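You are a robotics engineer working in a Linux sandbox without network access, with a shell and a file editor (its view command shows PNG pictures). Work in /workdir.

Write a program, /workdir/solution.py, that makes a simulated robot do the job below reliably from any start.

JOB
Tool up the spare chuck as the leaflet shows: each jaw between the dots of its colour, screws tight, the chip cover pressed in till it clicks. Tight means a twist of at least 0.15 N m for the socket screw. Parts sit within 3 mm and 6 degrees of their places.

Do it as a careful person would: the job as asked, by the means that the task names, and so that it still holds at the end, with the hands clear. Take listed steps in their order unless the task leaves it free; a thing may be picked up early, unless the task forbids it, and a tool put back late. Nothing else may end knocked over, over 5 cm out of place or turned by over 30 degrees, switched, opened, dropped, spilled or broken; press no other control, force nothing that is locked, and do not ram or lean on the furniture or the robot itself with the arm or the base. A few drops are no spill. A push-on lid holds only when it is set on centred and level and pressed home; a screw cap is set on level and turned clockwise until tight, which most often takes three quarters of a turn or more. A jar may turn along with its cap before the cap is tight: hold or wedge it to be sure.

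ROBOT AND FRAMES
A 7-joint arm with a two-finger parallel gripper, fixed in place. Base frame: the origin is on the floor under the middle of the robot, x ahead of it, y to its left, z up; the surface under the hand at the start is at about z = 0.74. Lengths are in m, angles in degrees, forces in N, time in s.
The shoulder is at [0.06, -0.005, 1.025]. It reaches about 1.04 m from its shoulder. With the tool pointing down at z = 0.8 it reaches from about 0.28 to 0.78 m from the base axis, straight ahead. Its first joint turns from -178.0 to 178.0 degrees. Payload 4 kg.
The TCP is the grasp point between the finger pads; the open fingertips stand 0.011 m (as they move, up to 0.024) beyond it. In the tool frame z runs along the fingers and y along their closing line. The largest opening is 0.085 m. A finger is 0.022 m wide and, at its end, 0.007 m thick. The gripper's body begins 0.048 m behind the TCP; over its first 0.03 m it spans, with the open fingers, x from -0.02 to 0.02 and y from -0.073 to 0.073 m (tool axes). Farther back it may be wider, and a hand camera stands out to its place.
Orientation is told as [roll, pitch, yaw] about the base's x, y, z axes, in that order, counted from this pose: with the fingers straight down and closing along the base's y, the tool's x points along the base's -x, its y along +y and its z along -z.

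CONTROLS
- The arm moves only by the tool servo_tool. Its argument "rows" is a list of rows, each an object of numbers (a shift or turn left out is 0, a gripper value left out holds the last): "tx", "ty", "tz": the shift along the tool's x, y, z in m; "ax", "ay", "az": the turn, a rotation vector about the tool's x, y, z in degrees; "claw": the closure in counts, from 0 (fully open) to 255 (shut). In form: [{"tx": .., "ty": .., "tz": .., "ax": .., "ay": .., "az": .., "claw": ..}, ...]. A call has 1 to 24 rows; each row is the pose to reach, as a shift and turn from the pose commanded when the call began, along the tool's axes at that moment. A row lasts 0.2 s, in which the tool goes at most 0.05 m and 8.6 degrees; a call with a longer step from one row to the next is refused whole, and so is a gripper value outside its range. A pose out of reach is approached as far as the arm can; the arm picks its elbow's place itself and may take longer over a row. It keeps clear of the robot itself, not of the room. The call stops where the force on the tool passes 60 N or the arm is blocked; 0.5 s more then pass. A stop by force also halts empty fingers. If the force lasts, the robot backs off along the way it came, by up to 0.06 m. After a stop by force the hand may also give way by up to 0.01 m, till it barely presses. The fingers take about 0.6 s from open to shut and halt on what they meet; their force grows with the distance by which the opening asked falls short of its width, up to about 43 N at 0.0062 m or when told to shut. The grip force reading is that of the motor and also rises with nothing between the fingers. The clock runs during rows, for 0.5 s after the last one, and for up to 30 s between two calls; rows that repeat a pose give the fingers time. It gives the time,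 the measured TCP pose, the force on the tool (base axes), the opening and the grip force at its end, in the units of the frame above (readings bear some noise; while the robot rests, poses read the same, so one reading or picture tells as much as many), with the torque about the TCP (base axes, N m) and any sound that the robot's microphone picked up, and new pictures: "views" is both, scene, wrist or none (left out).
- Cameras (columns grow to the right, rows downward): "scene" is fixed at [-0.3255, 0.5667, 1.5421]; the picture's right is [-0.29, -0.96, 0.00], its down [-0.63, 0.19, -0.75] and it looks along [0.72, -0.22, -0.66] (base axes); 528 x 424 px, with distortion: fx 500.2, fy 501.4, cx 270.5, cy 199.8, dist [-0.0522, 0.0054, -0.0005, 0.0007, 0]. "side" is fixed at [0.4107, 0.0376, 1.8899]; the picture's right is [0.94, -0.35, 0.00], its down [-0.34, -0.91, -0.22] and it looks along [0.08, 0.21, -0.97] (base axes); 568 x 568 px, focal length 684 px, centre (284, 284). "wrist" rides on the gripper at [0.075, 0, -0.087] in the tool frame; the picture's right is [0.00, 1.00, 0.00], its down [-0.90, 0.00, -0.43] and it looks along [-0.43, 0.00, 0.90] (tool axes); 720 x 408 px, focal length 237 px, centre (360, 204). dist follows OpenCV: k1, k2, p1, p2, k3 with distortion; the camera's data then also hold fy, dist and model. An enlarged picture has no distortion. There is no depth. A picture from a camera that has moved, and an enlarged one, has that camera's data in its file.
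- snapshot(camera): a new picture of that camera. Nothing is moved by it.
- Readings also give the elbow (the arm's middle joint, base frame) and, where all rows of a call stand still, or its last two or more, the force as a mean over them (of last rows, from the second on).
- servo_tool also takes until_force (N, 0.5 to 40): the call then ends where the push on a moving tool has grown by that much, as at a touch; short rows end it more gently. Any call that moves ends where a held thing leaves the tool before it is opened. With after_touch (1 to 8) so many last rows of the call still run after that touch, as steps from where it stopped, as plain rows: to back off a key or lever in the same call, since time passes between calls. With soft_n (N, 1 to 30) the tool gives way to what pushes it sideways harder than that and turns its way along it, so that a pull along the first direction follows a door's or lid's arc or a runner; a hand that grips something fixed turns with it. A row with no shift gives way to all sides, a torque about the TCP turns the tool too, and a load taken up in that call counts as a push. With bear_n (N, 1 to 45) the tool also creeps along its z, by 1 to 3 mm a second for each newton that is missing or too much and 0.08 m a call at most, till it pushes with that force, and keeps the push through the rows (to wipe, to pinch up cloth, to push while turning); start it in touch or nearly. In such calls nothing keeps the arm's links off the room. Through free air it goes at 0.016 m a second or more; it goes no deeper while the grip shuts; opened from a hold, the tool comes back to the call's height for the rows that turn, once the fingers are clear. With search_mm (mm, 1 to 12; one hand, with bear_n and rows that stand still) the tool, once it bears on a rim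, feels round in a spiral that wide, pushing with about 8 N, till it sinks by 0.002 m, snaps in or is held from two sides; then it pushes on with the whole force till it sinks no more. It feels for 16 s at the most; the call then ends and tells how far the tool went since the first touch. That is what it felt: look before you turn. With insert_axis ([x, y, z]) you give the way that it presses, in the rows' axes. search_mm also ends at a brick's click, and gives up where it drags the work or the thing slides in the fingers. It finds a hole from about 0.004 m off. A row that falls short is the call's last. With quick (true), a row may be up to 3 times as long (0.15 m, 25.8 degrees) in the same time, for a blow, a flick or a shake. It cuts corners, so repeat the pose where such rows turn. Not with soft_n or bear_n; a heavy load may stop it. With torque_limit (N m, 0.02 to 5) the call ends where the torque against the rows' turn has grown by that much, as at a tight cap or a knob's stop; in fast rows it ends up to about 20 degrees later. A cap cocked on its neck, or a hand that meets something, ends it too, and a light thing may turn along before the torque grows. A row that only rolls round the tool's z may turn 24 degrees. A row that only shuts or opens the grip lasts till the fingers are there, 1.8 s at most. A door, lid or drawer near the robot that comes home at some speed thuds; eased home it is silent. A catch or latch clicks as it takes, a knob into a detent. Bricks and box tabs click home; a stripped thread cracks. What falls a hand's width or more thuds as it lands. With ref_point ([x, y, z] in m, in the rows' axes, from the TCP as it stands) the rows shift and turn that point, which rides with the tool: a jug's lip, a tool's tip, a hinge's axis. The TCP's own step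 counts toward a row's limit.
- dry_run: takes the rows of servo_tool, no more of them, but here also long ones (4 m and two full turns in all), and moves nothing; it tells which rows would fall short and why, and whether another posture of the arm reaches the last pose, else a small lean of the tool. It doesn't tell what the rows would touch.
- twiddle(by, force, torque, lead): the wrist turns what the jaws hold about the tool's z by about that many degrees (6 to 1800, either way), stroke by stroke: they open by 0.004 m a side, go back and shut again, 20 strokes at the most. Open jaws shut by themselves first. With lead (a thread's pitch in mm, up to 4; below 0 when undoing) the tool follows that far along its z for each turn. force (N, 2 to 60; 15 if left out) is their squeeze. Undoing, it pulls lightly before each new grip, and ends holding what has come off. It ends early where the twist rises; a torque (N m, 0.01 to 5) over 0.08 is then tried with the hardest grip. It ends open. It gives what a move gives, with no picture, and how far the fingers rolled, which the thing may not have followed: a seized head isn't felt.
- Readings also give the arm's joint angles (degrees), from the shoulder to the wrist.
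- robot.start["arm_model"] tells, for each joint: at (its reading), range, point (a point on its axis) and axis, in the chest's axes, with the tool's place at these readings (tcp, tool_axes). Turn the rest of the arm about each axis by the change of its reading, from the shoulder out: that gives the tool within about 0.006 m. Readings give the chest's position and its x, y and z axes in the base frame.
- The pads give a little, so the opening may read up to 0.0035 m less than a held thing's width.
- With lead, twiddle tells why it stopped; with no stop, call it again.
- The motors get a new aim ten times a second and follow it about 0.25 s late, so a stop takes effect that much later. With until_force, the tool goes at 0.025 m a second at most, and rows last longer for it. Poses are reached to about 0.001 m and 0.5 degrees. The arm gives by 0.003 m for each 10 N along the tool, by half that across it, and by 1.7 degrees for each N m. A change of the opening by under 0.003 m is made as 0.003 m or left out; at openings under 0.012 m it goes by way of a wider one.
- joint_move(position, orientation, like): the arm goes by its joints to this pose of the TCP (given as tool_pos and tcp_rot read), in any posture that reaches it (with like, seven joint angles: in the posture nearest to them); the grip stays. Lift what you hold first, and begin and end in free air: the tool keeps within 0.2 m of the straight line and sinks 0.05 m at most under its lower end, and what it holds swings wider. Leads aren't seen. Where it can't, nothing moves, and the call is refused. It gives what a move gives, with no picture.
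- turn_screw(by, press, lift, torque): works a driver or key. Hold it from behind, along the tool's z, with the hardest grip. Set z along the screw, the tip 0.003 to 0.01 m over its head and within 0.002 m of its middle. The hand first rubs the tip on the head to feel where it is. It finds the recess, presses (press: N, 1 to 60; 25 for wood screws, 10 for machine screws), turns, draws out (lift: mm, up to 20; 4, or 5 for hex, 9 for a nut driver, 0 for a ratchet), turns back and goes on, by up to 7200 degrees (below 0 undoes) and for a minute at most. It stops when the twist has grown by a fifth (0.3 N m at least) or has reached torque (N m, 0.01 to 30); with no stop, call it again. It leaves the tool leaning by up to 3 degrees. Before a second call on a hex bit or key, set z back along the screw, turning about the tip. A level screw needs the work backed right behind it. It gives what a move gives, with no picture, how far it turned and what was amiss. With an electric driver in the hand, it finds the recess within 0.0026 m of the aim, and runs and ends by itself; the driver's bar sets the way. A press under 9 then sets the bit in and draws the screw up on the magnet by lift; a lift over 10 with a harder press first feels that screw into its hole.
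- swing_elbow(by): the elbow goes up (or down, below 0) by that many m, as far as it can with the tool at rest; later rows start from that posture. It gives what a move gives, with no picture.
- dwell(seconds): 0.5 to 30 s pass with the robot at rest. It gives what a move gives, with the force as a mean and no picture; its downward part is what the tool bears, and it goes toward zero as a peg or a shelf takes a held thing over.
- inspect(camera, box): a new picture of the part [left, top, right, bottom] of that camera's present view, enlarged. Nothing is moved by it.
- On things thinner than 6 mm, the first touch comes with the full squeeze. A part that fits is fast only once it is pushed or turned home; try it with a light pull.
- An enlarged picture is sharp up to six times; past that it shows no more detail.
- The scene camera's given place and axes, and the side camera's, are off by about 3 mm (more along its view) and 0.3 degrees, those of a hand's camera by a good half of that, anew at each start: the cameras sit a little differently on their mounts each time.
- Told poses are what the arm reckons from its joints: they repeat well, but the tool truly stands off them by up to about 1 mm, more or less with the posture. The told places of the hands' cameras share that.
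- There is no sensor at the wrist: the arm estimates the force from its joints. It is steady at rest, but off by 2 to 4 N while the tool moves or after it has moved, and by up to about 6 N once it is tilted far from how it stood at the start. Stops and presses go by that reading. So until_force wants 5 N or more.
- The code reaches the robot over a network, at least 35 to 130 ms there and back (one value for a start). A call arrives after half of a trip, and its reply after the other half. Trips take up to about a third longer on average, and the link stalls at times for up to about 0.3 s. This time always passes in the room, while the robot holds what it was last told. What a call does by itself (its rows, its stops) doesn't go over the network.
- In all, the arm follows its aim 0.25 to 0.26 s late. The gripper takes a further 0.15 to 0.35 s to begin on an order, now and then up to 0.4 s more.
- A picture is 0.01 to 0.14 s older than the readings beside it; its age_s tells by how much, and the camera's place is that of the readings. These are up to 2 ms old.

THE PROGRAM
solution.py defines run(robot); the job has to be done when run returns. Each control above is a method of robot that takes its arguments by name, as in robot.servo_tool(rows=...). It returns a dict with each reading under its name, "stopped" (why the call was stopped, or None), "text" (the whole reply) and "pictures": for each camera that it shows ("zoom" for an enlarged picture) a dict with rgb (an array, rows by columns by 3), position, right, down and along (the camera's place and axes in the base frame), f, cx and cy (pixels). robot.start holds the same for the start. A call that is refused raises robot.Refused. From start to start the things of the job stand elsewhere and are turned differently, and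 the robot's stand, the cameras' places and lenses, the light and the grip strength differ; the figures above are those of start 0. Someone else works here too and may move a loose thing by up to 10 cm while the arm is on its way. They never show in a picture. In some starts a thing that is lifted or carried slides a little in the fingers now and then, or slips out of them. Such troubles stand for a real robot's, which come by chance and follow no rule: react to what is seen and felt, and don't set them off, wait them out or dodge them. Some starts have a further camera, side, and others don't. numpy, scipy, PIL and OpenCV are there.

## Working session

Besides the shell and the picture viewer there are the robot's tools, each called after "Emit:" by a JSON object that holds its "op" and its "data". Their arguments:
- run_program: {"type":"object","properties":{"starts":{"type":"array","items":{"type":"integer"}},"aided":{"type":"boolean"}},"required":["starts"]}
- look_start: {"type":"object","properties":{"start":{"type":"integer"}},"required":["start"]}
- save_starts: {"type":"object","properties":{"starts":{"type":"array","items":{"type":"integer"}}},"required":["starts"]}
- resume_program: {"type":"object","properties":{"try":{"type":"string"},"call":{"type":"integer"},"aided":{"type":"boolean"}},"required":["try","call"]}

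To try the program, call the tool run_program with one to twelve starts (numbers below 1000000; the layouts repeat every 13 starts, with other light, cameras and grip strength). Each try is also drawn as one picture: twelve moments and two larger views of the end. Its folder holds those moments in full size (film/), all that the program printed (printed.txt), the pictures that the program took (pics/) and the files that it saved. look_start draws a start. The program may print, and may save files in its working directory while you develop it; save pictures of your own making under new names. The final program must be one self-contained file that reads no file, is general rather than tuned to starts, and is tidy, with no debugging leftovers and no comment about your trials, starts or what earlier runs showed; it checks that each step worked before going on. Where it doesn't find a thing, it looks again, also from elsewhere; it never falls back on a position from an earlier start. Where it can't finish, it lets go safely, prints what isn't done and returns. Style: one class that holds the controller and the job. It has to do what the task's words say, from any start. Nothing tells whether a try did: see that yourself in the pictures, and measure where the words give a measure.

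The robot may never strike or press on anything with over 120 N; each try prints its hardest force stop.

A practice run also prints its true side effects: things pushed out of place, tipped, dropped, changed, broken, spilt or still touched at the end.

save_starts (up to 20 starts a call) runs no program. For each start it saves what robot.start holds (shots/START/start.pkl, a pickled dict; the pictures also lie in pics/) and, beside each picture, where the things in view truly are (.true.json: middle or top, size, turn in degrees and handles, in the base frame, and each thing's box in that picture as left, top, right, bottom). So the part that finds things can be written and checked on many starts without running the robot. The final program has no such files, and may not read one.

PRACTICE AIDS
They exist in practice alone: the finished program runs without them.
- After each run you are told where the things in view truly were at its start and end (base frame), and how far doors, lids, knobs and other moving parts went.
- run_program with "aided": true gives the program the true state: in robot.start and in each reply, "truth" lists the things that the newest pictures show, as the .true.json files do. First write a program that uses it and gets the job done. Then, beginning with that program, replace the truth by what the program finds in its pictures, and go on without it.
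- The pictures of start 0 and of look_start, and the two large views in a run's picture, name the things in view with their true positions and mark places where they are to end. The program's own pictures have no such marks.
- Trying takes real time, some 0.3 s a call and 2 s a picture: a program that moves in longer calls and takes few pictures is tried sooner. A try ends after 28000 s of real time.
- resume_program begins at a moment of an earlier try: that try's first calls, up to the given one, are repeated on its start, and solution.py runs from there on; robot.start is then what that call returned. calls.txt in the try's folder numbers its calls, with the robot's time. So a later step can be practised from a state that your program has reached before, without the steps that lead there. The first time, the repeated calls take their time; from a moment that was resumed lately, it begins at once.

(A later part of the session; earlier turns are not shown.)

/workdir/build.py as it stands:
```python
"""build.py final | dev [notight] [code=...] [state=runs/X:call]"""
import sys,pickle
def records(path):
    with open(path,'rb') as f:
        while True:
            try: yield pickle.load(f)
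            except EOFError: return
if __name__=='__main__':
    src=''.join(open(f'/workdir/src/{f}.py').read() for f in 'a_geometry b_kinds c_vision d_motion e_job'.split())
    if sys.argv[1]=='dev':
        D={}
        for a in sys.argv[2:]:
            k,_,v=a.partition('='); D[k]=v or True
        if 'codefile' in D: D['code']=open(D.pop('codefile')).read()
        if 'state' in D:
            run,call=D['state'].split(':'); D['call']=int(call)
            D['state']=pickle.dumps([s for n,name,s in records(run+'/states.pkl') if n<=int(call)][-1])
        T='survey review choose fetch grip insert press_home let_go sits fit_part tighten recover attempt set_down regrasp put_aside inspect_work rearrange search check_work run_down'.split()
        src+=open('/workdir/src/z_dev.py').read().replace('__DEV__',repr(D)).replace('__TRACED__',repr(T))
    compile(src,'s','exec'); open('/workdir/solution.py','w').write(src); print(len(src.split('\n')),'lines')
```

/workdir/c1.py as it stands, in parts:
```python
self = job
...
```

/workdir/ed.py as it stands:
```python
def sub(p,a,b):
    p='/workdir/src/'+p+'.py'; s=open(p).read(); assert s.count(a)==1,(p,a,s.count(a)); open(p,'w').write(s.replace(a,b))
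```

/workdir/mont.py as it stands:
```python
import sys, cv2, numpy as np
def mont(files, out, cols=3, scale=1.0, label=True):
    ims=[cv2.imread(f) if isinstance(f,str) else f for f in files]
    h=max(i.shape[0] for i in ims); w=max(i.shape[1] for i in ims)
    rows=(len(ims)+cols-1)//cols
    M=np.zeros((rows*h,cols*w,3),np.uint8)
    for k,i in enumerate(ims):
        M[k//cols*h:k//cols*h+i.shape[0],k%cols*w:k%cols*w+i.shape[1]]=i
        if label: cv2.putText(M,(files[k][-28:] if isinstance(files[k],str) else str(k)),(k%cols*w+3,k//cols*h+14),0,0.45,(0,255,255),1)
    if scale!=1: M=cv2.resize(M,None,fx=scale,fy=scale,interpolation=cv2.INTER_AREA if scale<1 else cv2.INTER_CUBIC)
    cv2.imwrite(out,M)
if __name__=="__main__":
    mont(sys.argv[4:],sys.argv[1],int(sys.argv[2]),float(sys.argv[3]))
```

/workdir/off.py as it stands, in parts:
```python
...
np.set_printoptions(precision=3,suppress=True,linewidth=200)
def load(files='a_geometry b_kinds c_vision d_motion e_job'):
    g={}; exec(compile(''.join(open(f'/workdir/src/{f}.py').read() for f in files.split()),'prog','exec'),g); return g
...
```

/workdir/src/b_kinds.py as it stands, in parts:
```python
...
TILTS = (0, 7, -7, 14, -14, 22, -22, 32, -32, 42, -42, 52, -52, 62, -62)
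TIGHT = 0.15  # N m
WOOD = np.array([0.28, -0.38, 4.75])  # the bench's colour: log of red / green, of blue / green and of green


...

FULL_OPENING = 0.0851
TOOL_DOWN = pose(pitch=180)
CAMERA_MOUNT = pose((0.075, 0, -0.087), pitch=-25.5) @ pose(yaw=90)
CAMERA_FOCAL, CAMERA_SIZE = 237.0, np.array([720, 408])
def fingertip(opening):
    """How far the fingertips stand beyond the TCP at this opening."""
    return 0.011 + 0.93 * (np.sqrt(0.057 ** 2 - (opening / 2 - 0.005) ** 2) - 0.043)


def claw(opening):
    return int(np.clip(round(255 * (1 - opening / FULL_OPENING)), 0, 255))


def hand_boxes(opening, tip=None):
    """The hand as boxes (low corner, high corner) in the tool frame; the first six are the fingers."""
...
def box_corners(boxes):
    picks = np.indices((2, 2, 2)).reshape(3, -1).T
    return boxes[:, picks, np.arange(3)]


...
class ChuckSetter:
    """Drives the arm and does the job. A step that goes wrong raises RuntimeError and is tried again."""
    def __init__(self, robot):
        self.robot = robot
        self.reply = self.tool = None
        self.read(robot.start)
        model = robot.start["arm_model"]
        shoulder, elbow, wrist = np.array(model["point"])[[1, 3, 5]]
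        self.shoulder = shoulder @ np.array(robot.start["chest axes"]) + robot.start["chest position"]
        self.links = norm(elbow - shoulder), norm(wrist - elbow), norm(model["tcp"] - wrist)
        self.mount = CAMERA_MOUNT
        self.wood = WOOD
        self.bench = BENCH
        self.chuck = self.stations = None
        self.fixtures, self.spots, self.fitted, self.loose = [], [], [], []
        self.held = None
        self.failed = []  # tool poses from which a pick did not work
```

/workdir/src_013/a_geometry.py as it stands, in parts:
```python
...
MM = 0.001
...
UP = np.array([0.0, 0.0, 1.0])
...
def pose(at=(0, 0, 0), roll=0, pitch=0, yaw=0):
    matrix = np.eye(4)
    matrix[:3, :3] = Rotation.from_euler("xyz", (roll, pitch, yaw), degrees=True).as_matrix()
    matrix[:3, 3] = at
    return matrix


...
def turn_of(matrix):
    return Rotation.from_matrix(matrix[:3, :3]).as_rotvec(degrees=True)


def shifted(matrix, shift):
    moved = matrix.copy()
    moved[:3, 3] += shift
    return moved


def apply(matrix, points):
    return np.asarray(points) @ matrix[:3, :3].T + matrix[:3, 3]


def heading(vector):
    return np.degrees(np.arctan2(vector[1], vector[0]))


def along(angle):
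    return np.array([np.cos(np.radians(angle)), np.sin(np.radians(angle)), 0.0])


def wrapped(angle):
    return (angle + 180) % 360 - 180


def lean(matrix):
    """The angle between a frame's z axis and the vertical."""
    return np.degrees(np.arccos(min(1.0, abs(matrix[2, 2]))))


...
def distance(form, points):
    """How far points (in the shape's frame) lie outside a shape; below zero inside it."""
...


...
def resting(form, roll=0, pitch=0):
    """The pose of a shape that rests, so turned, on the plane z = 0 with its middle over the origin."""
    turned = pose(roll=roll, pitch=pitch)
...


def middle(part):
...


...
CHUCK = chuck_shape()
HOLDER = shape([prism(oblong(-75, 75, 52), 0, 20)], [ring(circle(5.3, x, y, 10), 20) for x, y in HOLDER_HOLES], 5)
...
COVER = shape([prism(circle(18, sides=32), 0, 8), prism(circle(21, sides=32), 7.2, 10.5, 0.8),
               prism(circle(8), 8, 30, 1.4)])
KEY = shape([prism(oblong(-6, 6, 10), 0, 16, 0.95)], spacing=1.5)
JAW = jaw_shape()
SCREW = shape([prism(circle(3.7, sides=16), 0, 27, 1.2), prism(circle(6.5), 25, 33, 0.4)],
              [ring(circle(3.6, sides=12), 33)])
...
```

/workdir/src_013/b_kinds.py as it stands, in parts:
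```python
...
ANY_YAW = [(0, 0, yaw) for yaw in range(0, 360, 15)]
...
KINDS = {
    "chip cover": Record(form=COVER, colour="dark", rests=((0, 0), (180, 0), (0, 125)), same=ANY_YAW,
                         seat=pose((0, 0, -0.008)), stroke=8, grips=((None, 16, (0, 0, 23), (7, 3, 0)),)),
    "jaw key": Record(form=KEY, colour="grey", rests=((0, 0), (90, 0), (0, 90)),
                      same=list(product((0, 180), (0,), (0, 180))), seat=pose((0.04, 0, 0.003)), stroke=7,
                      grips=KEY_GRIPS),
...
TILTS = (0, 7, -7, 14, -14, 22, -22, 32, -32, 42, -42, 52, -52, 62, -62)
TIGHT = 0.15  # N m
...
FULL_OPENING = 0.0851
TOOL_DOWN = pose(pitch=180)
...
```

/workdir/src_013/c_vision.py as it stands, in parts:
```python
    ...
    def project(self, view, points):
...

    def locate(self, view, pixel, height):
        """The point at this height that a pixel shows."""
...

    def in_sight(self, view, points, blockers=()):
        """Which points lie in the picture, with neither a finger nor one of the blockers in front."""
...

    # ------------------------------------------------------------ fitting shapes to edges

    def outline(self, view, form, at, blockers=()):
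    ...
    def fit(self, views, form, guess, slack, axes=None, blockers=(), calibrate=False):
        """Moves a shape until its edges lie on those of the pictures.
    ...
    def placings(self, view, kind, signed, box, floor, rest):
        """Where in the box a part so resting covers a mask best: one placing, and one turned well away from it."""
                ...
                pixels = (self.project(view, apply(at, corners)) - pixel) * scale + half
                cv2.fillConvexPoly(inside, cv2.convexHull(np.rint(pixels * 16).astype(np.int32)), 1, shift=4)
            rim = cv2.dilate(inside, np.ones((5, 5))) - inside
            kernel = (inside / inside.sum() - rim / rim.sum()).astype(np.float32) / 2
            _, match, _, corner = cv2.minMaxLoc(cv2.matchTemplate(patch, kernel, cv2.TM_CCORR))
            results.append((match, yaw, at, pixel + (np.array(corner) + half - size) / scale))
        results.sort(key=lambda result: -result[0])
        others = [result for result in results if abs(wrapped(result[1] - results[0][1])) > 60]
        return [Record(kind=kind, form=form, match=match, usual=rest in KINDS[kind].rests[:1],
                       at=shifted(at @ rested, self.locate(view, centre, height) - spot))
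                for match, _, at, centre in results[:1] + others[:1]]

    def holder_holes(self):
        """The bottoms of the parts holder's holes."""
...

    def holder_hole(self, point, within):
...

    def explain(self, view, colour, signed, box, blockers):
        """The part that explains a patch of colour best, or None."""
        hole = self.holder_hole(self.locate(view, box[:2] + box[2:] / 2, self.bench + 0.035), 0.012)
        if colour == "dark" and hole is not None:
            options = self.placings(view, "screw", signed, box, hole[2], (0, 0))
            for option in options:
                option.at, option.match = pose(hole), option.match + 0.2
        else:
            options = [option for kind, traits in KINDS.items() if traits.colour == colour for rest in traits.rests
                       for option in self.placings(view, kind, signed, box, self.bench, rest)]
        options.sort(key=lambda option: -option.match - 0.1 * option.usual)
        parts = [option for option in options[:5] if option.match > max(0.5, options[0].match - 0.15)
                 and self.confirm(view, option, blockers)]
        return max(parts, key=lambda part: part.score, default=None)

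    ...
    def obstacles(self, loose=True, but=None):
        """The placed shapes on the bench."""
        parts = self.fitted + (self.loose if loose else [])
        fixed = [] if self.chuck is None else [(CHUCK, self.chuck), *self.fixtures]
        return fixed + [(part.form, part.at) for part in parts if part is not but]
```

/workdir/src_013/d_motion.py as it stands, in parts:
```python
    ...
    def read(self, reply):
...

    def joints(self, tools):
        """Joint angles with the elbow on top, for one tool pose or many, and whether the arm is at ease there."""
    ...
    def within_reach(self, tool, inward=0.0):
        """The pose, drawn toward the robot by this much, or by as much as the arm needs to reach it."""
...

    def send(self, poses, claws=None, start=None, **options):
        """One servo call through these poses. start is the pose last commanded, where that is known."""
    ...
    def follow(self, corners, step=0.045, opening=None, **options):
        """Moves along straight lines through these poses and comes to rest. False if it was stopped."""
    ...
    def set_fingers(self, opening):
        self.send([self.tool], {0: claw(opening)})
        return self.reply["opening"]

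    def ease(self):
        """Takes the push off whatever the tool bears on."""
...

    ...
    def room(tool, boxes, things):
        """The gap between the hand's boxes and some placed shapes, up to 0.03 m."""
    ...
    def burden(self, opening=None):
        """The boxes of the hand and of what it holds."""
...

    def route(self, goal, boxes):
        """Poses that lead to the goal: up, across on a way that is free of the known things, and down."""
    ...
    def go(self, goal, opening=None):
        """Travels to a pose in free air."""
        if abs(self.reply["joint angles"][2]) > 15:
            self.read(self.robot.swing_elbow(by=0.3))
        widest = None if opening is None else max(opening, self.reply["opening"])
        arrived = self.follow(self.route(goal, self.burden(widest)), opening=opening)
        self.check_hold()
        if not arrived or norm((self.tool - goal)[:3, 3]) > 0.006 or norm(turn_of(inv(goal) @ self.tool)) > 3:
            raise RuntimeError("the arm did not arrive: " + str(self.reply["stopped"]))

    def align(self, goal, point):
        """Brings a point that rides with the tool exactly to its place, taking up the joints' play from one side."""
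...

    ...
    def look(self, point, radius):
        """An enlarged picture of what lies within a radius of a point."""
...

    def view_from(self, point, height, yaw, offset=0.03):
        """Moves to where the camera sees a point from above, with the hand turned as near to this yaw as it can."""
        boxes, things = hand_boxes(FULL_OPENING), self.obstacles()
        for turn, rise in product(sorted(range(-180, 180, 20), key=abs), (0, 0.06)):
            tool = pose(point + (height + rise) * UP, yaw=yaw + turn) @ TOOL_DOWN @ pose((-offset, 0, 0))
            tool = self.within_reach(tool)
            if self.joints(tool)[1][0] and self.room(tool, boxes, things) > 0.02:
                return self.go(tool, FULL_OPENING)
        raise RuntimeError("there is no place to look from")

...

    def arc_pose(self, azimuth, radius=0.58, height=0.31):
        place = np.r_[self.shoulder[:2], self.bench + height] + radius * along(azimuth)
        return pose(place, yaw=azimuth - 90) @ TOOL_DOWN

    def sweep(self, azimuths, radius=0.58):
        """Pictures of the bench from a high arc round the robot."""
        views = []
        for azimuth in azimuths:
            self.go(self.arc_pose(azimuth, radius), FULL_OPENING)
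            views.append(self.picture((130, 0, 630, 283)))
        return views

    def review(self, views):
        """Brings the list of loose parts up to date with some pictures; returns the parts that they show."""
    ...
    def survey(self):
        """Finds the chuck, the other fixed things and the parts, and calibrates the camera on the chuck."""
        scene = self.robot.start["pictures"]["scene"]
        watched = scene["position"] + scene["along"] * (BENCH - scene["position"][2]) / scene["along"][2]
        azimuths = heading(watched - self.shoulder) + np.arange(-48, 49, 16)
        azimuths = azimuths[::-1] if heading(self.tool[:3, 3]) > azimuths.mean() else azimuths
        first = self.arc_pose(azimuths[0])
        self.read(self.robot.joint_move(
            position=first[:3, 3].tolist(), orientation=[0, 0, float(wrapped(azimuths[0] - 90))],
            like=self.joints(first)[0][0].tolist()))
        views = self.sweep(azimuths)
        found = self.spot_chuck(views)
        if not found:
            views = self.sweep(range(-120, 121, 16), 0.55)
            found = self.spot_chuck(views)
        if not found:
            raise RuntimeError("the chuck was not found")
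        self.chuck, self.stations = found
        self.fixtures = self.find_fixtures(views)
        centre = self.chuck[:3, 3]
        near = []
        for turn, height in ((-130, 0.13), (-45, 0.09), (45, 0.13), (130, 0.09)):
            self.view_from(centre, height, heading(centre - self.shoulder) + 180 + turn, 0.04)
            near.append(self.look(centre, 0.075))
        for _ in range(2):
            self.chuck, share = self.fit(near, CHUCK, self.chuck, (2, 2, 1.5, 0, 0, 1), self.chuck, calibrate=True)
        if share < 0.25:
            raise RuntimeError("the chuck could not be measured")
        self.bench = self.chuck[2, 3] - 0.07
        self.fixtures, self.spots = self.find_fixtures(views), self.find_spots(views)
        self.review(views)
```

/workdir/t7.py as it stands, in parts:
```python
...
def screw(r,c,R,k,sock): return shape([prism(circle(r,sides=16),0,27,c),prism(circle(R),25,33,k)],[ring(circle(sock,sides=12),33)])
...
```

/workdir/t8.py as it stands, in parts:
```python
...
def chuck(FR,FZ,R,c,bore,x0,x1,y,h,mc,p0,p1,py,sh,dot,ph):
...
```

```bash
cd /workdir && cat > src/e_plan.py <<'E'

    # ------------------------------------------------------------ choosing a grasp

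    @staticmethod
    def closing_lines(at, axis):
        """The directions in which the fingers may close on an axis of a part; nearly level ones are made level."""
        if axis is not None:
            lines = [at[:3, axis]]
        elif lean(at) < 15:
            lines = [at[:3, :3] @ along(angle) for angle in range(0, 180, 15)]
        else:
            level = along(heading(at[:3, 2]) + 90)
            lines = [Rotation.from_rotvec(roll * at[:3, 2], degrees=True).apply(level) for roll in (0, 25, -25)]
        return [along(heading(line)) if abs(line[2]) < 0.17 else line for line in lines if abs(line[2]) < 0.7]

    def grasps(self, part):
        """Ways to take a part as it lies: (cost, tool pose, width, the spot pinched in the part's frame)."""
        floor = apply(part.at, part.form.every)[:, 2].min() + 1.4 * MM
        for rank, (axis, width, first, last, reaches) in enumerate(KINDS[part.kind].grips):
            face = np.array(list(product(*(np.unique(np.linspace(*ends, 7)) for ends in zip(first, last))))) * MM
            points, width = apply(part.at, face), width * MM
            slides = [0] if axis is None and lean(part.at) < 15 else np.arange(-3, 4) * 3.5 * MM
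            for line, side, tilt in product(self.closing_lines(part.at, axis), (1, -1), TILTS):
                frame = pose(points.mean(0), roll=np.degrees(np.arcsin(side * line[2])), yaw=heading(side * line) - 90)
                frame = frame @ pose(pitch=180 + tilt)
                across, _, deep = apply(inv(frame), points).T
                height = frame[2, 3] - floor - PAD * abs(frame[2, 0]) - (width / 2 + 0.007) * abs(line[2])
                for (order, reach), slide in product(enumerate(reaches), slides):
                    depth = min(deep.min() + reach * MM, (height + slide * frame[2, 0] - order * MM) / -frame[2, 2])
                    bite = np.minimum(depth - deep, PAD - np.abs(across - slide)) / MM
                    if bite.max() > 3.6:
                        cost = (10 * rank + 7 * order + 0.4 * abs(tilt) + 2 * abs(slide) / MM + 50 * abs(line[2])
                                + 10 * max(0, 6 - bite.max()))
                        tool = shifted(frame, frame[:3, :3] @ (slide, 0, depth - fingertip(width)))
                        yield cost, tool, width, face[bite > 0].mean(0)

    def grasp_room(self, part, tool, width):
        """The cost of a grasp's tightness, and the opening to come in with; an endless cost if it is blocked."""
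        others, tip = self.obstacles(but=part), fingertip(width)
        if apply(tool, box_corners(hand_boxes(width)))[..., 2].min() < self.bench + MM:
            return np.inf, None
        for extra, spare in ((0, 0.012), (12, 0.006)):
            boxes = hand_boxes(width + spare, tip)
            gap = self.room(tool, boxes, others)
            if gap < MM or self.room(tool, boxes, [(part.form, part.at)]) < MM:
                continue
            ways = [tool @ pose((0, 0, -back)) for back in (0.015, 0.04, 0.08)]
            ways += [shifted(tool, UP * rise) for rise in (0.015, 0.035)]
            gap = min(gap, *(self.room(way, boxes, others) for way in ways))
            if gap > MM:
                return extra + 4 * max(0, 6 - gap / MM), width + spare
        return np.inf, None

    def release_room(self, part, place, hold, width):
        """The cost of letting a part go at a place, and how far above it that must be; endless if it cannot be."""
        boxes, others = hand_boxes(width + 0.005, fingertip(width)), self.obstacles(but=part)
        on_bench = not self.on_chuck(place) and self.holder_hole(place[:3, 3], MM) is None
        for drop in range(0, 1 + (6 if on_bench else KINDS[part.kind].drop), 3):
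            tool = shifted(place @ inv(hold), drop * MM * UP)
            gap = apply(tool, box_corners(boxes))[..., 2].min() - self.bench
            for rise in (0, 0.015, 0.04):
                gap = min(gap, self.room(shifted(tool, UP * rise), boxes, others)) if gap > 0.8 * MM else gap
            if gap > 0.8 * MM:
                return 3 * max(0, 4 - gap / MM) + 4 * drop, drop * MM
        return np.inf, 0

    def plan(self, part, places, suits=lambda place: True):
        """The best grasp that takes a part from where it lies to one of these poses that suits, or None."""
        grasps = list(self.grasps(part)) if places else []
        if not grasps:
            return None
        costs, tools, widths, spots = map(np.array, zip(*grasps))
        angles, fine = self.joints(tools)
        lifted, backed = tools.copy(), tools @ pose((0, 0, -0.08))
        lifted[:, 2, 3] += 0.035
        fine &= self.joints(lifted)[1] & self.joints(backed)[1]
        costs = costs + 0.04 * np.abs(angles[:, 6] - self.reply["joint angles"][6])
        for before in self.failed:
            likeness = np.abs((tools[:, :3, :3] * before[:3, :3]).sum(1)).min(1)
            costs += 30 * (likeness > 0.99) * (norm((tools - before)[:, :3, 3], axis=1) < 0.02)
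        same = [pose(part.form.middle, *turn) @ pose(-part.form.middle) for turn in KINDS[part.kind].same]
        seats = np.array([place @ turn for place in places for turn in same])
        holds = inv(part.at) @ tools
        picks, drops = np.nonzero(fine[:, None] & (holds[:, :3, 2] @ seats[:, 2, :3].T < -0.45)
                                  & (np.abs(holds[:, :3, 1] @ seats[:, 2, :3].T) < 0.3))
        goals = seats[drops] @ holds[picks]
        if not len(goals):
            return None
        raised = goals.copy()
        raised[:, 2, 3] += 0.04
        there, fine = self.joints(goals)
        totals = (costs[picks] + 0.8 * np.degrees(np.arccos(-goals[:, 2, 2].clip(-1, 1)))
                  + 0.04 * np.abs(there[:, 6] - angles[picks, 6]) + 0.3 * (45 - there[:, 3]).clip(0))
        totals[~(fine & self.joints(raised)[1])] = np.inf
        best, taking, leaving, suiting = Record(cost=np.inf), {}, {}, {}
        for index in np.argsort(totals):
            if totals[index] >= best.cost or len(taking) + len(leaving) > (500 if best.cost < np.inf else 2500):
                break
            pick, seat, which = picks[index], seats[drops[index]], drops[index] // len(same)
            if pick not in taking:
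                taking[pick] = self.grasp_room(part, tools[pick], widths[pick])
            cost = totals[index] + taking[pick][0]
            if cost < best.cost and suiting.get(which, True):
                key = (goals[index].round(4) + 0.0).tobytes()
                if key not in leaving:
                    leaving[key] = self.release_room(part, seat, holds[pick], widths[pick])[0]
                if cost + leaving[key] < best.cost and which not in suiting:
                    suiting[which] = suits(places[which])
                if cost + leaving[key] < best.cost and suiting[which]:
                    best = Record(cost=cost + leaving[key], part=part, tool=tools[pick], width=widths[pick],
                                  spot=spots[pick], opening=taking[pick][1], place=seat)
        return best if best.cost < np.inf else None

    def free_spots(self, part):
        """A few spots on the bench, well clear of everything else and not far from the part."""
        others = self.obstacles(but=part)

        def merit(spot):
            gap = min(distance(form, apply(inv(at), [spot + 0.01 * UP]))[0] for form, at in others)
            return min(gap, 0.09) - 0.1 * norm(spot - middle(part)) if gap > 0.045 else -1
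        spots = []
        for spot in sorted(self.spots, key=merit, reverse=True):
            if merit(spot) > -1 and all(norm(spot - other) > 0.09 for other in spots):
                spots.append(spot)
        return spots[:3]

    def detour(self, part, seat):
        """A grasp that takes a part to a place from which it gets to its seat more easily, or None."""
        rests, spots = KINDS[part.kind].rests, self.free_spots(part)

        def places(rest):
            turns = 1 if KINDS[part.kind].same is ANY_YAW and rest[1] == 0 else 8
            return [pose(spot, yaw=45 * turn) @ resting(part.form, *rest) for spot in spots for turn in range(turns)]

        def leads_on(place, goals):
            at, part.at = part.at, place
            plan = self.plan(part, goals)
            part.at = at
            return plan is not None
        if part.form is SCREW:
            ready = [pose(hole) for hole in self.holder_holes()
                     if all(norm((other.at[:3, 3] - hole)[:2]) > 0.03 for other in self.loose)]
        else:
            ready = places(rests[0])
        plan = self.plan(part, ready, lambda place: leads_on(place, [seat]))
        for rest in rests:
            if plan is None:
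                plan = self.plan(part, places(rest), lambda place: leads_on(place, [seat] + ready))
        return plan

    def best_plan(self, parts, seat, near=None):
        """The best way to get one of these parts to a seat, straight or by a detour; None if there is none."""
        for planner in (lambda part: self.plan(part, [seat]), lambda part: self.detour(part, seat)):
            plans = [plan for part in parts if (plan := planner(part))]
            if plans:
                return min(plans, key=lambda plan: plan.cost - 40 * plan.part.score
                           + (0 if near is None else 500 * norm(middle(plan.part) - near)))
        return None
E
cat > src/f_hands.py <<'E'

    # ------------------------------------------------------------ picking up

    def choose(self, kind, seat):
        """The grasp for the handiest loose part of a kind; looks first for one that has gone missing."""
        if kind in self.missing or not self.stock(kind):
            self.search(kind, self.missing.pop(kind, None))
        parts = sorted(self.stock(kind), key=lambda part: -part.score)[:4]
        if plan := self.best_plan(parts, seat):
            return plan
        if parts:
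            self.miss(parts[0], middle(parts[0]))
        raise RuntimeError("it cannot be taken as it lies" if parts else "it was not found")

    def fetch(self, kind, seat):
        """Looks closely at a part, grips it and lifts it. Returns the pose to which it is to be brought."""
        plan = self.choose(kind, seat)
        for _ in range(4):
            part, point = plan.part, middle(plan.part)
            self.go(plan.tool @ pose((0, 0, -0.08)), plan.opening)
            if part.astray:
                return self.grip(plan)
            seen = [other for other in self.review([self.look(point, 0.055)]) if other.kind == kind]
            if all(norm(middle(other) - point) > 0.02 for other in seen):
                self.failed.append(plan.tool)
                self.miss(part, point)
                seen = []
            plan = self.best_plan(seen, seat, point)
            if plan is None:
                plan = self.choose(kind, seat)
                continue
            step = inv(self.tool) @ plan.tool
            if norm(middle(plan.part) - point) < 0.02 and norm(step[:2, 3]) < 0.02 and norm(turn_of(step)) < 25:
                return self.grip(plan)
        raise RuntimeError("it could not be seen well enough to take it")

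    def grip(self, plan):
        """Comes down on a part, with a last look on the way, shuts the fingers on it and lifts it."""
        part, above = plan.part, plan.tool @ pose((0, 0, -0.065))
        hold = inv(plan.tool) @ part.at
        self.follow([above], opening=plan.opening)
        self.follow([plan.tool @ pose((0, 0, -0.03))], 0.005, until_force=12)
        view = self.look(middle(part), part.form.radius + 0.012)
        blockers = self.obstacles(but=part)
        at, share = self.fit([view], part.form, part.at, (1, 1, 0, 0, 0, 2), blockers=blockers)
        if share < 0.15 or self.colour_share([view], part, at, blockers) < 0.3:
            self.back_out(plan, above, "it is no longer where it was")
        self.follow([at @ inv(hold)], 0.005, until_force=12)
        if self.tool[2, 3] - (at @ inv(hold))[2, 3] > 0.003:
            self.back_out(plan, above, "the fingers do not get round it")
        self.ease()
        if not -0.0045 < self.set_fingers(0) - plan.width < 0.0025:
            self.back_out(plan, above, "the fingers did not get hold of it")
        part.hold = shifted(hold, (inv(self.tool) @ at - hold)[:3, 3] * (1, 0, 1))
        part.at, part.width, part.spot = at, plan.width, plan.spot
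        self.held = part
        self.loose = [other for other in self.loose if other is not part]
        self.follow([shifted(self.tool, 0.035 * UP)], 0.012)
        self.check_hold()
        return plan.place

    def back_out(self, plan, above, reason):
        """Gives a pick up."""
        self.set_fingers(plan.opening)
        self.follow([above])
        self.failed.append(plan.tool)
        self.miss(plan.part, middle(plan.part))
        raise RuntimeError(reason)

    def check_hold(self):
        """Raises if the held part has left the fingers, and notes where to look for it."""
        if self.held is not None and self.reply["opening"] < self.held.width - 0.0055:
            self.miss(self.held, self.tool[:3, 3])
            self.held = None
            raise RuntimeError("it slipped out of the fingers")

    # ------------------------------------------------------------ putting in

    def measure_hold(self):
        """Sees how the held part really sits in the fingers: as it was taken, or slid down in them."""
        part, blockers = self.held, self.obstacles(loose=False)
        at = self.tool @ part.hold
        view = self.look(apply(at, part.form.middle), 0.7 * part.form.radius + 0.016)
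        axes = self.tool @ pose(apply(part.hold, part.spot))
        down = -(UP + at[:3, :3] @ part.at[2, :3])
        down /= norm(down)
        fits = [self.fit([view], part.form, at, (1, 0.3, 0.4, 0.5, 1.5, 0.5), axes, blockers)]
        for slide in (0.003, 0.006, 0.009):
            slid, share = self.fit([view], part.form, shifted(at, slide * down), (1.2, 0.3, 1.2, 0.5, 3, 0.5),
                                   shifted(axes, slide * down), blockers)
            fits.append((slid, share - 0.04))
        at, share = max(fits, key=lambda fit: fit[1])
        if share > 0.2:
            part.hold = inv(self.tool) @ at

    def measure_seat(self, place):
        """A seat in the chuck or the holder as the camera sees it from here, which takes the arm's errors out."""
        part = self.held
        form, at, slack = CHUCK, self.chuck, (0.7, 0.7, 0.2, 0, 0, 0.2)
        if not self.on_chuck(place):
            form, at, slack = HOLDER, next(at for form, at in self.fixtures if form is HOLDER), (2, 2, 0, 0, 0, 1)
        view = self.look(place[:3, 3] + 0.01 * UP, 0.06)
        blockers = [(other.form, other.at) for other in self.fitted()] + [(part.form, self.tool @ part.hold)]
        seen, share = self.fit([view], form, at, slack, pose(place[:3, 3]), blockers)
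        return seen @ inv(at) @ place if share > 0.2 else place

    def on_chuck(self, at):
        return norm((at - self.chuck)[:2, 3]) < 0.085

    def aim(self, place):
        """The tool pose at which the held part is let go at a place; a round part keeps its turn."""
        part = self.held
        if KINDS[part.kind].same is ANY_YAW:
            place = place @ pose(yaw=turn_of(inv(place) @ self.tool @ part.hold)[2])
        return shifted(place @ inv(part.hold), UP * self.release_room(part, place, part.hold, part.width)[1])

    def insert(self, place):
        """Brings the held part over its seat and slides it in, feeling for the hole if it catches."""
        part = self.held
        stroke = KINDS[part.kind].stroke * MM
        self.go(shifted(place @ inv(part.hold), (stroke + 0.018) * UP))
        self.measure_hold()
        place = self.measure_seat(place)
        goal = self.aim(place)
        drop = (goal @ part.hold - place)[2, 3]
        self.align(shifted(goal, (stroke - drop + 0.003) * UP), part.hold[:3, 3])

        def left():
            self.check_hold()
            return (self.tool @ part.hold - place)[2, 3] - drop
        for feel in (False, False, True, True):
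            self.ease()
            if feel:
                self.read(self.robot.servo_tool(rows=[{}] * 3, bear_n=10, search_mm=4,
                                                insert_axis=(-self.tool[2, :3]).tolist()))
            else:
                self.follow([shifted(self.tool, -left() * UP)], 0.004, until_force=8)
            if left() > 0.003:
                self.measure_hold()
            if left() < 0.003 + 0.001 * (part.form is COVER):
                return
        raise RuntimeError("it does not go in")

    def set_down(self, place):
        """Puts the held part on the bench or into the holder, to take it anew."""
        if self.held.form is SCREW and self.holder_hole(place[:3, 3], 2 * MM) is not None:
            self.insert(place)
        else:
            self.go(shifted(place @ inv(self.held.hold), 0.025 * UP))
            self.measure_hold()
            goal = self.aim(place)
            self.follow([shifted(goal, 0.008 * UP)])
            self.follow([shifted(self.tool, (goal - self.tool)[2, 3] * UP)], 0.003, until_force=6)
            self.check_hold()
        part = self.let_go()
        part.at, part.astray = place, self.on_chuck(place)
        self.loose.append(part)

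    def press_home(self):
        """Presses the held cover down until it clicks."""
        for force in (30, 36, 42):
            reply = self.read(self.robot.servo_tool(rows=[{}] * 15, bear_n=force,
                                                    insert_axis=(-self.tool[2, :3]).tolist()))
            if "snap" in reply["text"] or "click" in reply["text"]:
                return
        raise RuntimeError("it did not click")

    def let_go(self):
        """Opens the fingers a little and lifts them off the part, which is returned."""
        part, self.held = self.held, None
        self.ease()
        self.set_fingers(part.width + 0.005)
        self.follow([shifted(self.tool, 0.04 * UP)], 0.015)
        return part

    def fit_part(self, step):
        """Takes a part of the step's kind, puts it into its seat and sees that it sits."""
        for _ in range(4):
            place = self.fetch(step.kind, step.at)
            if self.on_chuck(place):
                break
            self.set_down(place)
        else:
            raise RuntimeError("it could not be brought into a handy position")
        self.insert(place)
        if step.form is COVER:
            self.press_home()
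        self.let_go()
        if not self.sits(step):
            self.miss(step, middle(step))
            raise RuntimeError("it does not sit in its place")
        step.placed = True

    # ------------------------------------------------------------ tightening

    def work_head(self, grip, *moves):
        """One call round a screw's head. A move is an angle to turn to, or "open" or "shut" for the fingers."""
        start, angles, claws = grip.axis @ pose(yaw=grip.angle) @ grip.hand, [], {}
        for move in moves:
            if move in ("open", "shut"):
                claws[len(angles)] = claw(HEAD_ROOM if move == "open" else 0)
                angles.append(grip.angle)
            else:
                angles += list(np.linspace(grip.angle, move, int(abs(move - grip.angle) / 20) + 2)[1:])
                grip.angle = move
        poses = [grip.axis @ pose(yaw=angle) @ grip.hand for angle in angles]
        if self.send(poses, claws, start, quick=True)["stopped"]:
            raise RuntimeError("turning was stopped: " + self.reply["stopped"])
        return self.reply

    def head_stands(self, grip):
        """Makes a stroke in short turns, and tells whether the head stood still and pried the fingers apart."""
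        widths = [self.work_head(grip, "open", SWING, "shut")["opening"]]
        widths += [self.work_head(grip, angle)["opening"] for angle in np.linspace(SWING, -SWING, 5)[1:]]
        return max(widths - np.minimum.accumulate(widths)) > 0.4 * MM

    def twist_at(self, grip, angle):
        """The twist that the screw bears when the fingers have turned on it to this angle."""
        self.work_head(grip, "open", min(angle + 16, SWING + 2), "shut")
        loaded = self.work_head(grip, angle)["ft_torque"][2]
        self.set_fingers(HEAD_ROOM)
        return loaded - self.reply["ft_torque"][2]

    def tighten(self, screw):
        """Runs a screw down with the fingers, in short strokes beside the jaw's step, until it is tight."""
        axis = screw.station @ pose((0.066, 0, 0.0293 + fingertip(0.013)))
        hands = [pose((0.0045, 0, 0), yaw=yaw) @ TOOL_DOWN for yaw in (0, 180)]
        hand = min(hands, key=lambda hand: abs(self.joints(axis @ hand)[0][0, 6]))
        self.go(shifted(axis @ hand, 0.03 * UP), HEAD_ROOM + 0.002)
        self.align(shifted(axis @ hand, 0.016 * UP), inv(hand)[:3, 3])
        self.follow([shifted(self.tool, UP * (axis - self.tool)[2, 3])], 0.004, until_force=12)
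        if (self.tool - axis)[2, 3] > 0.002:
            raise RuntimeError("the fingers do not get round the screw's head")
        grip, strokes = Record(axis=axis, hand=hand, angle=0), ["open", SWING, "shut", -SWING] * 3
        while screw.strokes < 33 or not self.head_stands(grip):
            if screw.strokes > 70:
                screw.strokes = 33
                raise RuntimeError("the screw turns without getting tight")
            self.work_head(grip, *strokes)
            screw.strokes += 3
        screw.at = screw.station @ pose((0.066, 0, 0.003))
        for _ in range(4):
            self.work_head(grip, *strokes)
            best = max(np.linspace(SWING - 6, -SWING - 1, 6), key=lambda angle: self.twist_at(grip, angle))
            if np.mean([self.twist_at(grip, best) for _ in range(4)]) >= TIGHT:
                break
        else:
            raise RuntimeError("the screw does not take the twist")
        self.work_head(grip, "open", 0)
        self.follow([shifted(self.tool, 0.035 * UP)], 0.015)
        if not self.sits(screw):
            raise RuntimeError("the screw's head does not lie on the jaw")
E
cat > src/g_job.py <<'E'

    # ------------------------------------------------------------ checking and searching

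    def fitted(self):
        return [step for step in self.steps if step.placed]

    def stock(self, kind):
        return [part for part in self.loose if part.kind == kind]

    def miss(self, part, point):
        """Notes that a part has to be looked for round a point."""
        self.loose = [other for other in self.loose if other is not part]
        self.missing[part.kind] = point.copy()

    def shows(self, step, views):
        """Whether these pictures show a step's part in its seat."""
        blockers = [(CHUCK, self.chuck)] + [(other.form, other.at) for other in self.fitted() if other is not step]
        at, share = self.fit(views, step.form, step.at, (1.2, 1.2, 0, 0, 0, 1.5), blockers=blockers)
        return (share > 0.25 and norm(apply(at, step.form.middle) - middle(step)) < 0.0017
                and self.colour_share(views, step, at, blockers) > 0.6)

    def sits(self, step):
        """Looks from above, if need be from several sides, whether a step's part is in its seat."""
        yaw = self.yaw()
        for turn in (0, 70, -70):
            self.view_from(middle(step), 0.1, yaw + turn, 0.01)
            if self.shows(step, [self.look(middle(step), 0.7 * step.form.radius + 0.018)]):
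                return True
        return False

    def audit(self):
        """Checks that all that was fitted still sits, and whether the part in hand has fallen into its seat."""
        views = self.circle_chuck()
        for step in self.steps:
            covered = step.form is KEY and any(jaw.form is JAW and jaw.station is step.station for jaw in self.fitted())
            if step.placed and not covered and not self.shows(step, views) and not self.sits(step):
                step.placed = step.done = False
                self.miss(step, middle(step))
        step = next((step for step in self.steps if not step.done), None)
        if step and not step.placed and step.form is not COVER and self.shows(step, views) and self.sits(step):
            step.placed = True
            self.missing.pop(step.kind, None)

    def search(self, kind, point):
        """Looks for a part of this kind: round the point where it was last, on the chuck and all over the bench."""
        wanted = min(len(self.stock(kind)) + 1, sum(step.kind == kind and not step.placed for step in self.steps))
        centre = heading(self.chuck[:3, 3] - self.shoulder)
        looks = [self.circle_chuck]
        if point is not None:
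            looks.insert(norm((point - self.chuck[:3, 3])[:2]) < 0.12, lambda: self.circle_point(point))
        for take in looks:
            views = take()
            self.review(views)
            if len(self.stock(kind)) < wanted:
                self.hunt(kind, views)
            if len(self.stock(kind)) >= wanted:
                return
        for radius in (0.58, 0.45, 0.64):
            self.review(self.sweep(centre + np.arange(-64, 65, 16) + 80 * (0.58 - radius), radius))
            if len(self.stock(kind)) >= wanted:
                return

    def hunt(self, kind, views):
        pass

    # ------------------------------------------------------------ the job

    def list_steps(self):
        """The parts to fit, in the leaflet's order; of three alike, the one with the farthest seat comes first."""
        stations = {colour: self.chuck @ pose(yaw=angle) for colour, angle in self.stations.items()}
        groups = [[("chip cover", "chip cover", self.chuck)]]
        groups += [[(f"{word} ({colour})", f"{colour} jaw" if word == "jaw" else word, station)
                    for colour, station in stations.items()] for word in ("jaw key", "jaw", "screw", "stop post")]
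        for group in groups:
            steps = [Record(name=name, kind=kind, form=KINDS[kind].form, station=station, placed=False, done=False,
                            at=station @ KINDS[kind].seat, strokes=0, failures=0) for name, kind, station in group]
            self.steps += sorted(steps, key=lambda step: -norm(step.at[:3, 3] - self.shoulder))

    def do(self, step):
        if not step.placed:
            step.at, step.strokes = step.station @ KINDS[step.kind].seat, 0
            self.fit_part(step)
        if step.form is SCREW:
            self.tighten(step)
        step.done = True

    def get_clear(self):
        """Frees the hand: lowers a held part onto what is under it, lets go and rises."""
        if self.held is not None:
            self.follow([shifted(self.tool, UP * (self.bench - self.tool[2, 3]))], 0.005, until_force=8)
            self.miss(self.held, self.tool[:3, 3])
            self.let_go()
        elif self.reply["grip_force"] > 10:
            self.set_fingers(self.reply["opening"] + 0.007)
        self.follow([self.within_reach(shifted(self.tool, 0.03 * UP))], 0.015)

    def recover(self):
        """After a mishap: puts a held part back, gets the hand clear and checks the chuck if it was near."""
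        near = self.steps and norm((self.tool - self.chuck)[:2, 3]) < 0.15
        if self.held is not None:
            try:
                self.follow([self.within_reach(shifted(self.tool, 0.03 * UP))], 0.012)
                self.check_hold()
                self.set_down(self.held.at)
            except RuntimeError as trouble:
                print(f"putting it back: {trouble}")
        self.get_clear()
        if near:
            self.audit()

    def work(self):
        """Does the steps in order, each again if it goes wrong, and checks the whole at the end."""
        start, check = (Record(name=name, failures=0) for name in ("finding the chuck", "the last check"))
        step, troubled, checked = start, False, False
        while step.failures < 9 and not checked:
            try:
                if troubled:
                    self.recover()
                    troubled = False
                step = next((step for step in self.steps if not step.done), check if self.steps else start)
                if step is start:
                    self.survey()
                    self.list_steps()
                elif step is check:
                    self.audit()
                    checked = all(step.done for step in self.steps)
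                    check.failures += 3
                else:
                    self.do(step)
            except (RuntimeError, self.robot.Refused) as trouble:
                print(f"{step.name}: {trouble}")
                step.failures, troubled = step.failures + 1, True
        self.get_clear()
        undone = [step.name for step in self.steps if not step.done] if self.steps else [start.name]
        print("Not done: " + ", ".join(undone) if undone else "The chuck is tooled up.")


def run(robot):
    ChuckSetter(robot).work()
E
rm src/e_job.py
sed -i "s/a_geometry b_kinds c_vision d_motion e_job/a_geometry b_kinds c_vision d_motion e_plan f_hands g_job/" build.py off.py
python3 - <<'E'
from ed import sub
sub('b_kinds','TIGHT = 0.15  # N m\n','TIGHT = 0.15  # N m\nSWING, HEAD_ROOM = 26, 0.019  # a stroke on a screw goes this far to each side, and back at this opening\n')
sub('b_kinds','FULL_OPENING = 0.0851\n','FULL_OPENING = 0.0851\nPAD = 0.011  # half the width of a finger\n')
sub('b_kinds','''        self.fixtures, self.spots, self.fitted, self.loose = [], [], [], []
        self.held = None
''','''        self.fixtures, self.spots, self.steps, self.loose = [], [], [], []
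        self.bare_views = []  # pictures of the chuck with nothing on it
        self.held = None
        self.missing = {}  # for a kind of part, the point where one was last
''')
sub('c_vision','parts = self.fitted + (','parts = self.fitted() + (')
sub('c_vision','''    # ------------------------------------------------------------ fitting shapes to edges
''','''    def colour_share(self, views, part, at, blockers):
        """How much of the upper side of a part, so placed, these pictures show in its colour."""
        points = apply(at, part.form.points + 0.2 * (part.form.middle - part.form.points))
        points = points[points[:, 2] > np.median(points[:, 2]) + MM]
        hits = [np.zeros(0)]
        for view in views:
            columns, rows = self.project(view, points[self.in_sight(view, points, blockers)]).round().astype(int).T
            hits.append(view.colours[KINDS[part.kind].colour][rows, columns])
        hits = np.concatenate(hits)
        return hits.mean() if len(hits) else 0.0

    # ------------------------------------------------------------ fitting shapes to edges
''')
sub('c_vision','usual=rest in KINDS[kind].rests[:1],','usual=rest in KINDS[kind].rests[:1], astray=False,')
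sub('c_vision','''        hole = self.holder_hole(self.locate(view, box[:2] + box[2:] / 2, self.bench + 0.035), 0.012)
        if colour == "dark" and hole is not None:
            options = self.placings(view, "screw", signed, box, hole[2], (0, 0))
            for option in options:
                option.at, option.match = pose(hole), option.match + 0.2
        else:
            options = [option for kind, traits in KINDS.items() if traits.colour == colour for rest in traits.rests
                       for option in self.placings(view, kind, signed, box, self.bench, rest)]
''','''        spot = self.locate(view, box[:2] + box[2:] / 2, self.bench + 0.03)
        hole = self.holder_hole(spot, 0.014)
        raised = any(form is HOLDER and distance(form, apply(inv(at), [spot - 0.02 * UP]))[0] < 0
                     for form, at in self.fixtures)
        options = [option for kind, traits in KINDS.items() if traits.colour == colour for rest in traits.rests
                   for option in self.placings(view, kind, signed, box, self.bench + 0.02 * raised, rest)]
        if colour == "dark" and hole is not None:
            options = [option for option in options if option.usual]
            for option in self.placings(view, "screw", signed, box, hole[2], (0, 0)):
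                option.at, option.match = pose(hole), option.match + 0.2
                options.append(option)
''')
sub('d_motion','''        self.send([self.tool], {0: claw(opening)})
        return self.reply["opening"]
''','''        return self.read(self.robot.servo_tool(rows=[{"claw": claw(opening)}]))["opening"]
''')
sub('d_motion','''        if abs(self.reply["joint angles"][2]) > 15:
            self.read(self.robot.swing_elbow(by=0.3))
''','''        wrist = self.tool[:3, 3] - self.links[2] * self.tool[:3, 2] - self.shoulder
        if abs((self.reply["elbow"] - self.shoulder) @ along(heading(wrist) + 90)) > 0.07:
            self.read(self.robot.swing_elbow(by=0.3))
''')
sub('d_motion','''        arrived = self.follow(self.route(goal, self.burden(widest)), opening=opening)
        self.check_hold()
        if not arrived or norm((self.tool - goal)[:3, 3]) > 0.006 or norm(turn_of(inv(goal) @ self.tool)) > 3:''',
'''        arrived = self.follow(self.route(goal, self.burden(widest)), 0.025 if self.held else 0.045, opening)
        self.check_hold()
        if not arrived or norm((self.tool - goal)[:3, 3]) > 0.015 or norm(turn_of(inv(goal) @ self.tool)) > 5:''')
sub('d_motion','''        for turn, rise in product(sorted(range(-180, 180, 20), key=abs), (0, 0.06)):''','''        for turn, rise in product(sorted(range(-180, 180, 20), key=abs), (0, 0.06, 0.14)):''')
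sub('d_motion','''    def arc_pose(self, azimuth, radius=0.58, height=0.31):
        place = np.r_[self.shoulder[:2], self.bench + height] + radius * along(azimuth)
        return pose(place, yaw=azimuth - 90) @ TOOL_DOWN

''','''    def circle_chuck(self, radius=0.115):
        """Pictures of the chuck from all round."""
        centre, views = self.chuck[:3, 3], []
        for index, turn in enumerate(range(-150, 151, 60)):
            self.view_from(centre, 0.1 + 0.03 * (index % 2), heading(centre - self.shoulder) + 180 + turn, 0.055)
            views.append(self.look(centre - 0.01 * UP, radius))
        return views

    def circle_point(self, point):
        """Pictures of the bench round a point, from three sides."""
        point, views = np.r_[point[:2], self.bench + 0.02], []
        for turn in (-110, 0, 110):
            self.view_from(point, 0.15, heading(point - self.shoulder) + 180 + turn, 0.04)
            views.append(self.look(point, 0.11))
        return views

''')
sub('d_motion','''            self.go(self.arc_pose(azimuth, radius), FULL_OPENING)
''','''            place = np.r_[self.shoulder[:2], self.bench + 0.31] + radius * along(azimuth)
            self.go(self.within_reach(pose(place, yaw=azimuth - 90) @ TOOL_DOWN), FULL_OPENING)
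''')
sub('d_motion','''        first = self.arc_pose(azimuths[0])
        self.read(self.robot.joint_move(
            position=first[:3, 3].tolist(), orientation=[0, 0, float(wrapped(azimuths[0] - 90))],
            like=self.joints(first)[0][0].tolist()))
''','')
sub('d_motion','''        centre = self.chuck[:3, 3]
        near = []
        for turn, height in ((-130, 0.13), (-45, 0.09), (45, 0.13), (130, 0.09)):
            self.view_from(centre, height, heading(centre - self.shoulder) + 180 + turn, 0.04)
            near.append(self.look(centre, 0.075))
        for _ in range(2):
            self.chuck, share = self.fit(near, CHUCK, self.chuck, (2, 2, 1.5, 0, 0, 1), self.chuck, calibrate=True)
''','''        self.bare_views = self.circle_chuck()
        for _ in range(2):
            self.chuck, share = self.fit(self.bare_views, CHUCK, self.chuck, (2, 2, 1.5, 0, 0, 1), self.chuck,
                                         calibrate=True)
''')
sub('d_motion','''        self.review(views)
''','''        self.review(views)
''')
E
grep -n "fitted" src/*.py | grep -v "fitted()" 
```

```text
src/g_job.py:4:    def fitted(self):
src/g_job.py:32:        """Checks that all that was fitted still sits, and whether the part in hand has fallen into its seat."""
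src/z_dev.py:97:        for k in ("fitted", "loose"):
src/z_dev.py:107:        for k in ("fitted", "loose"):
```

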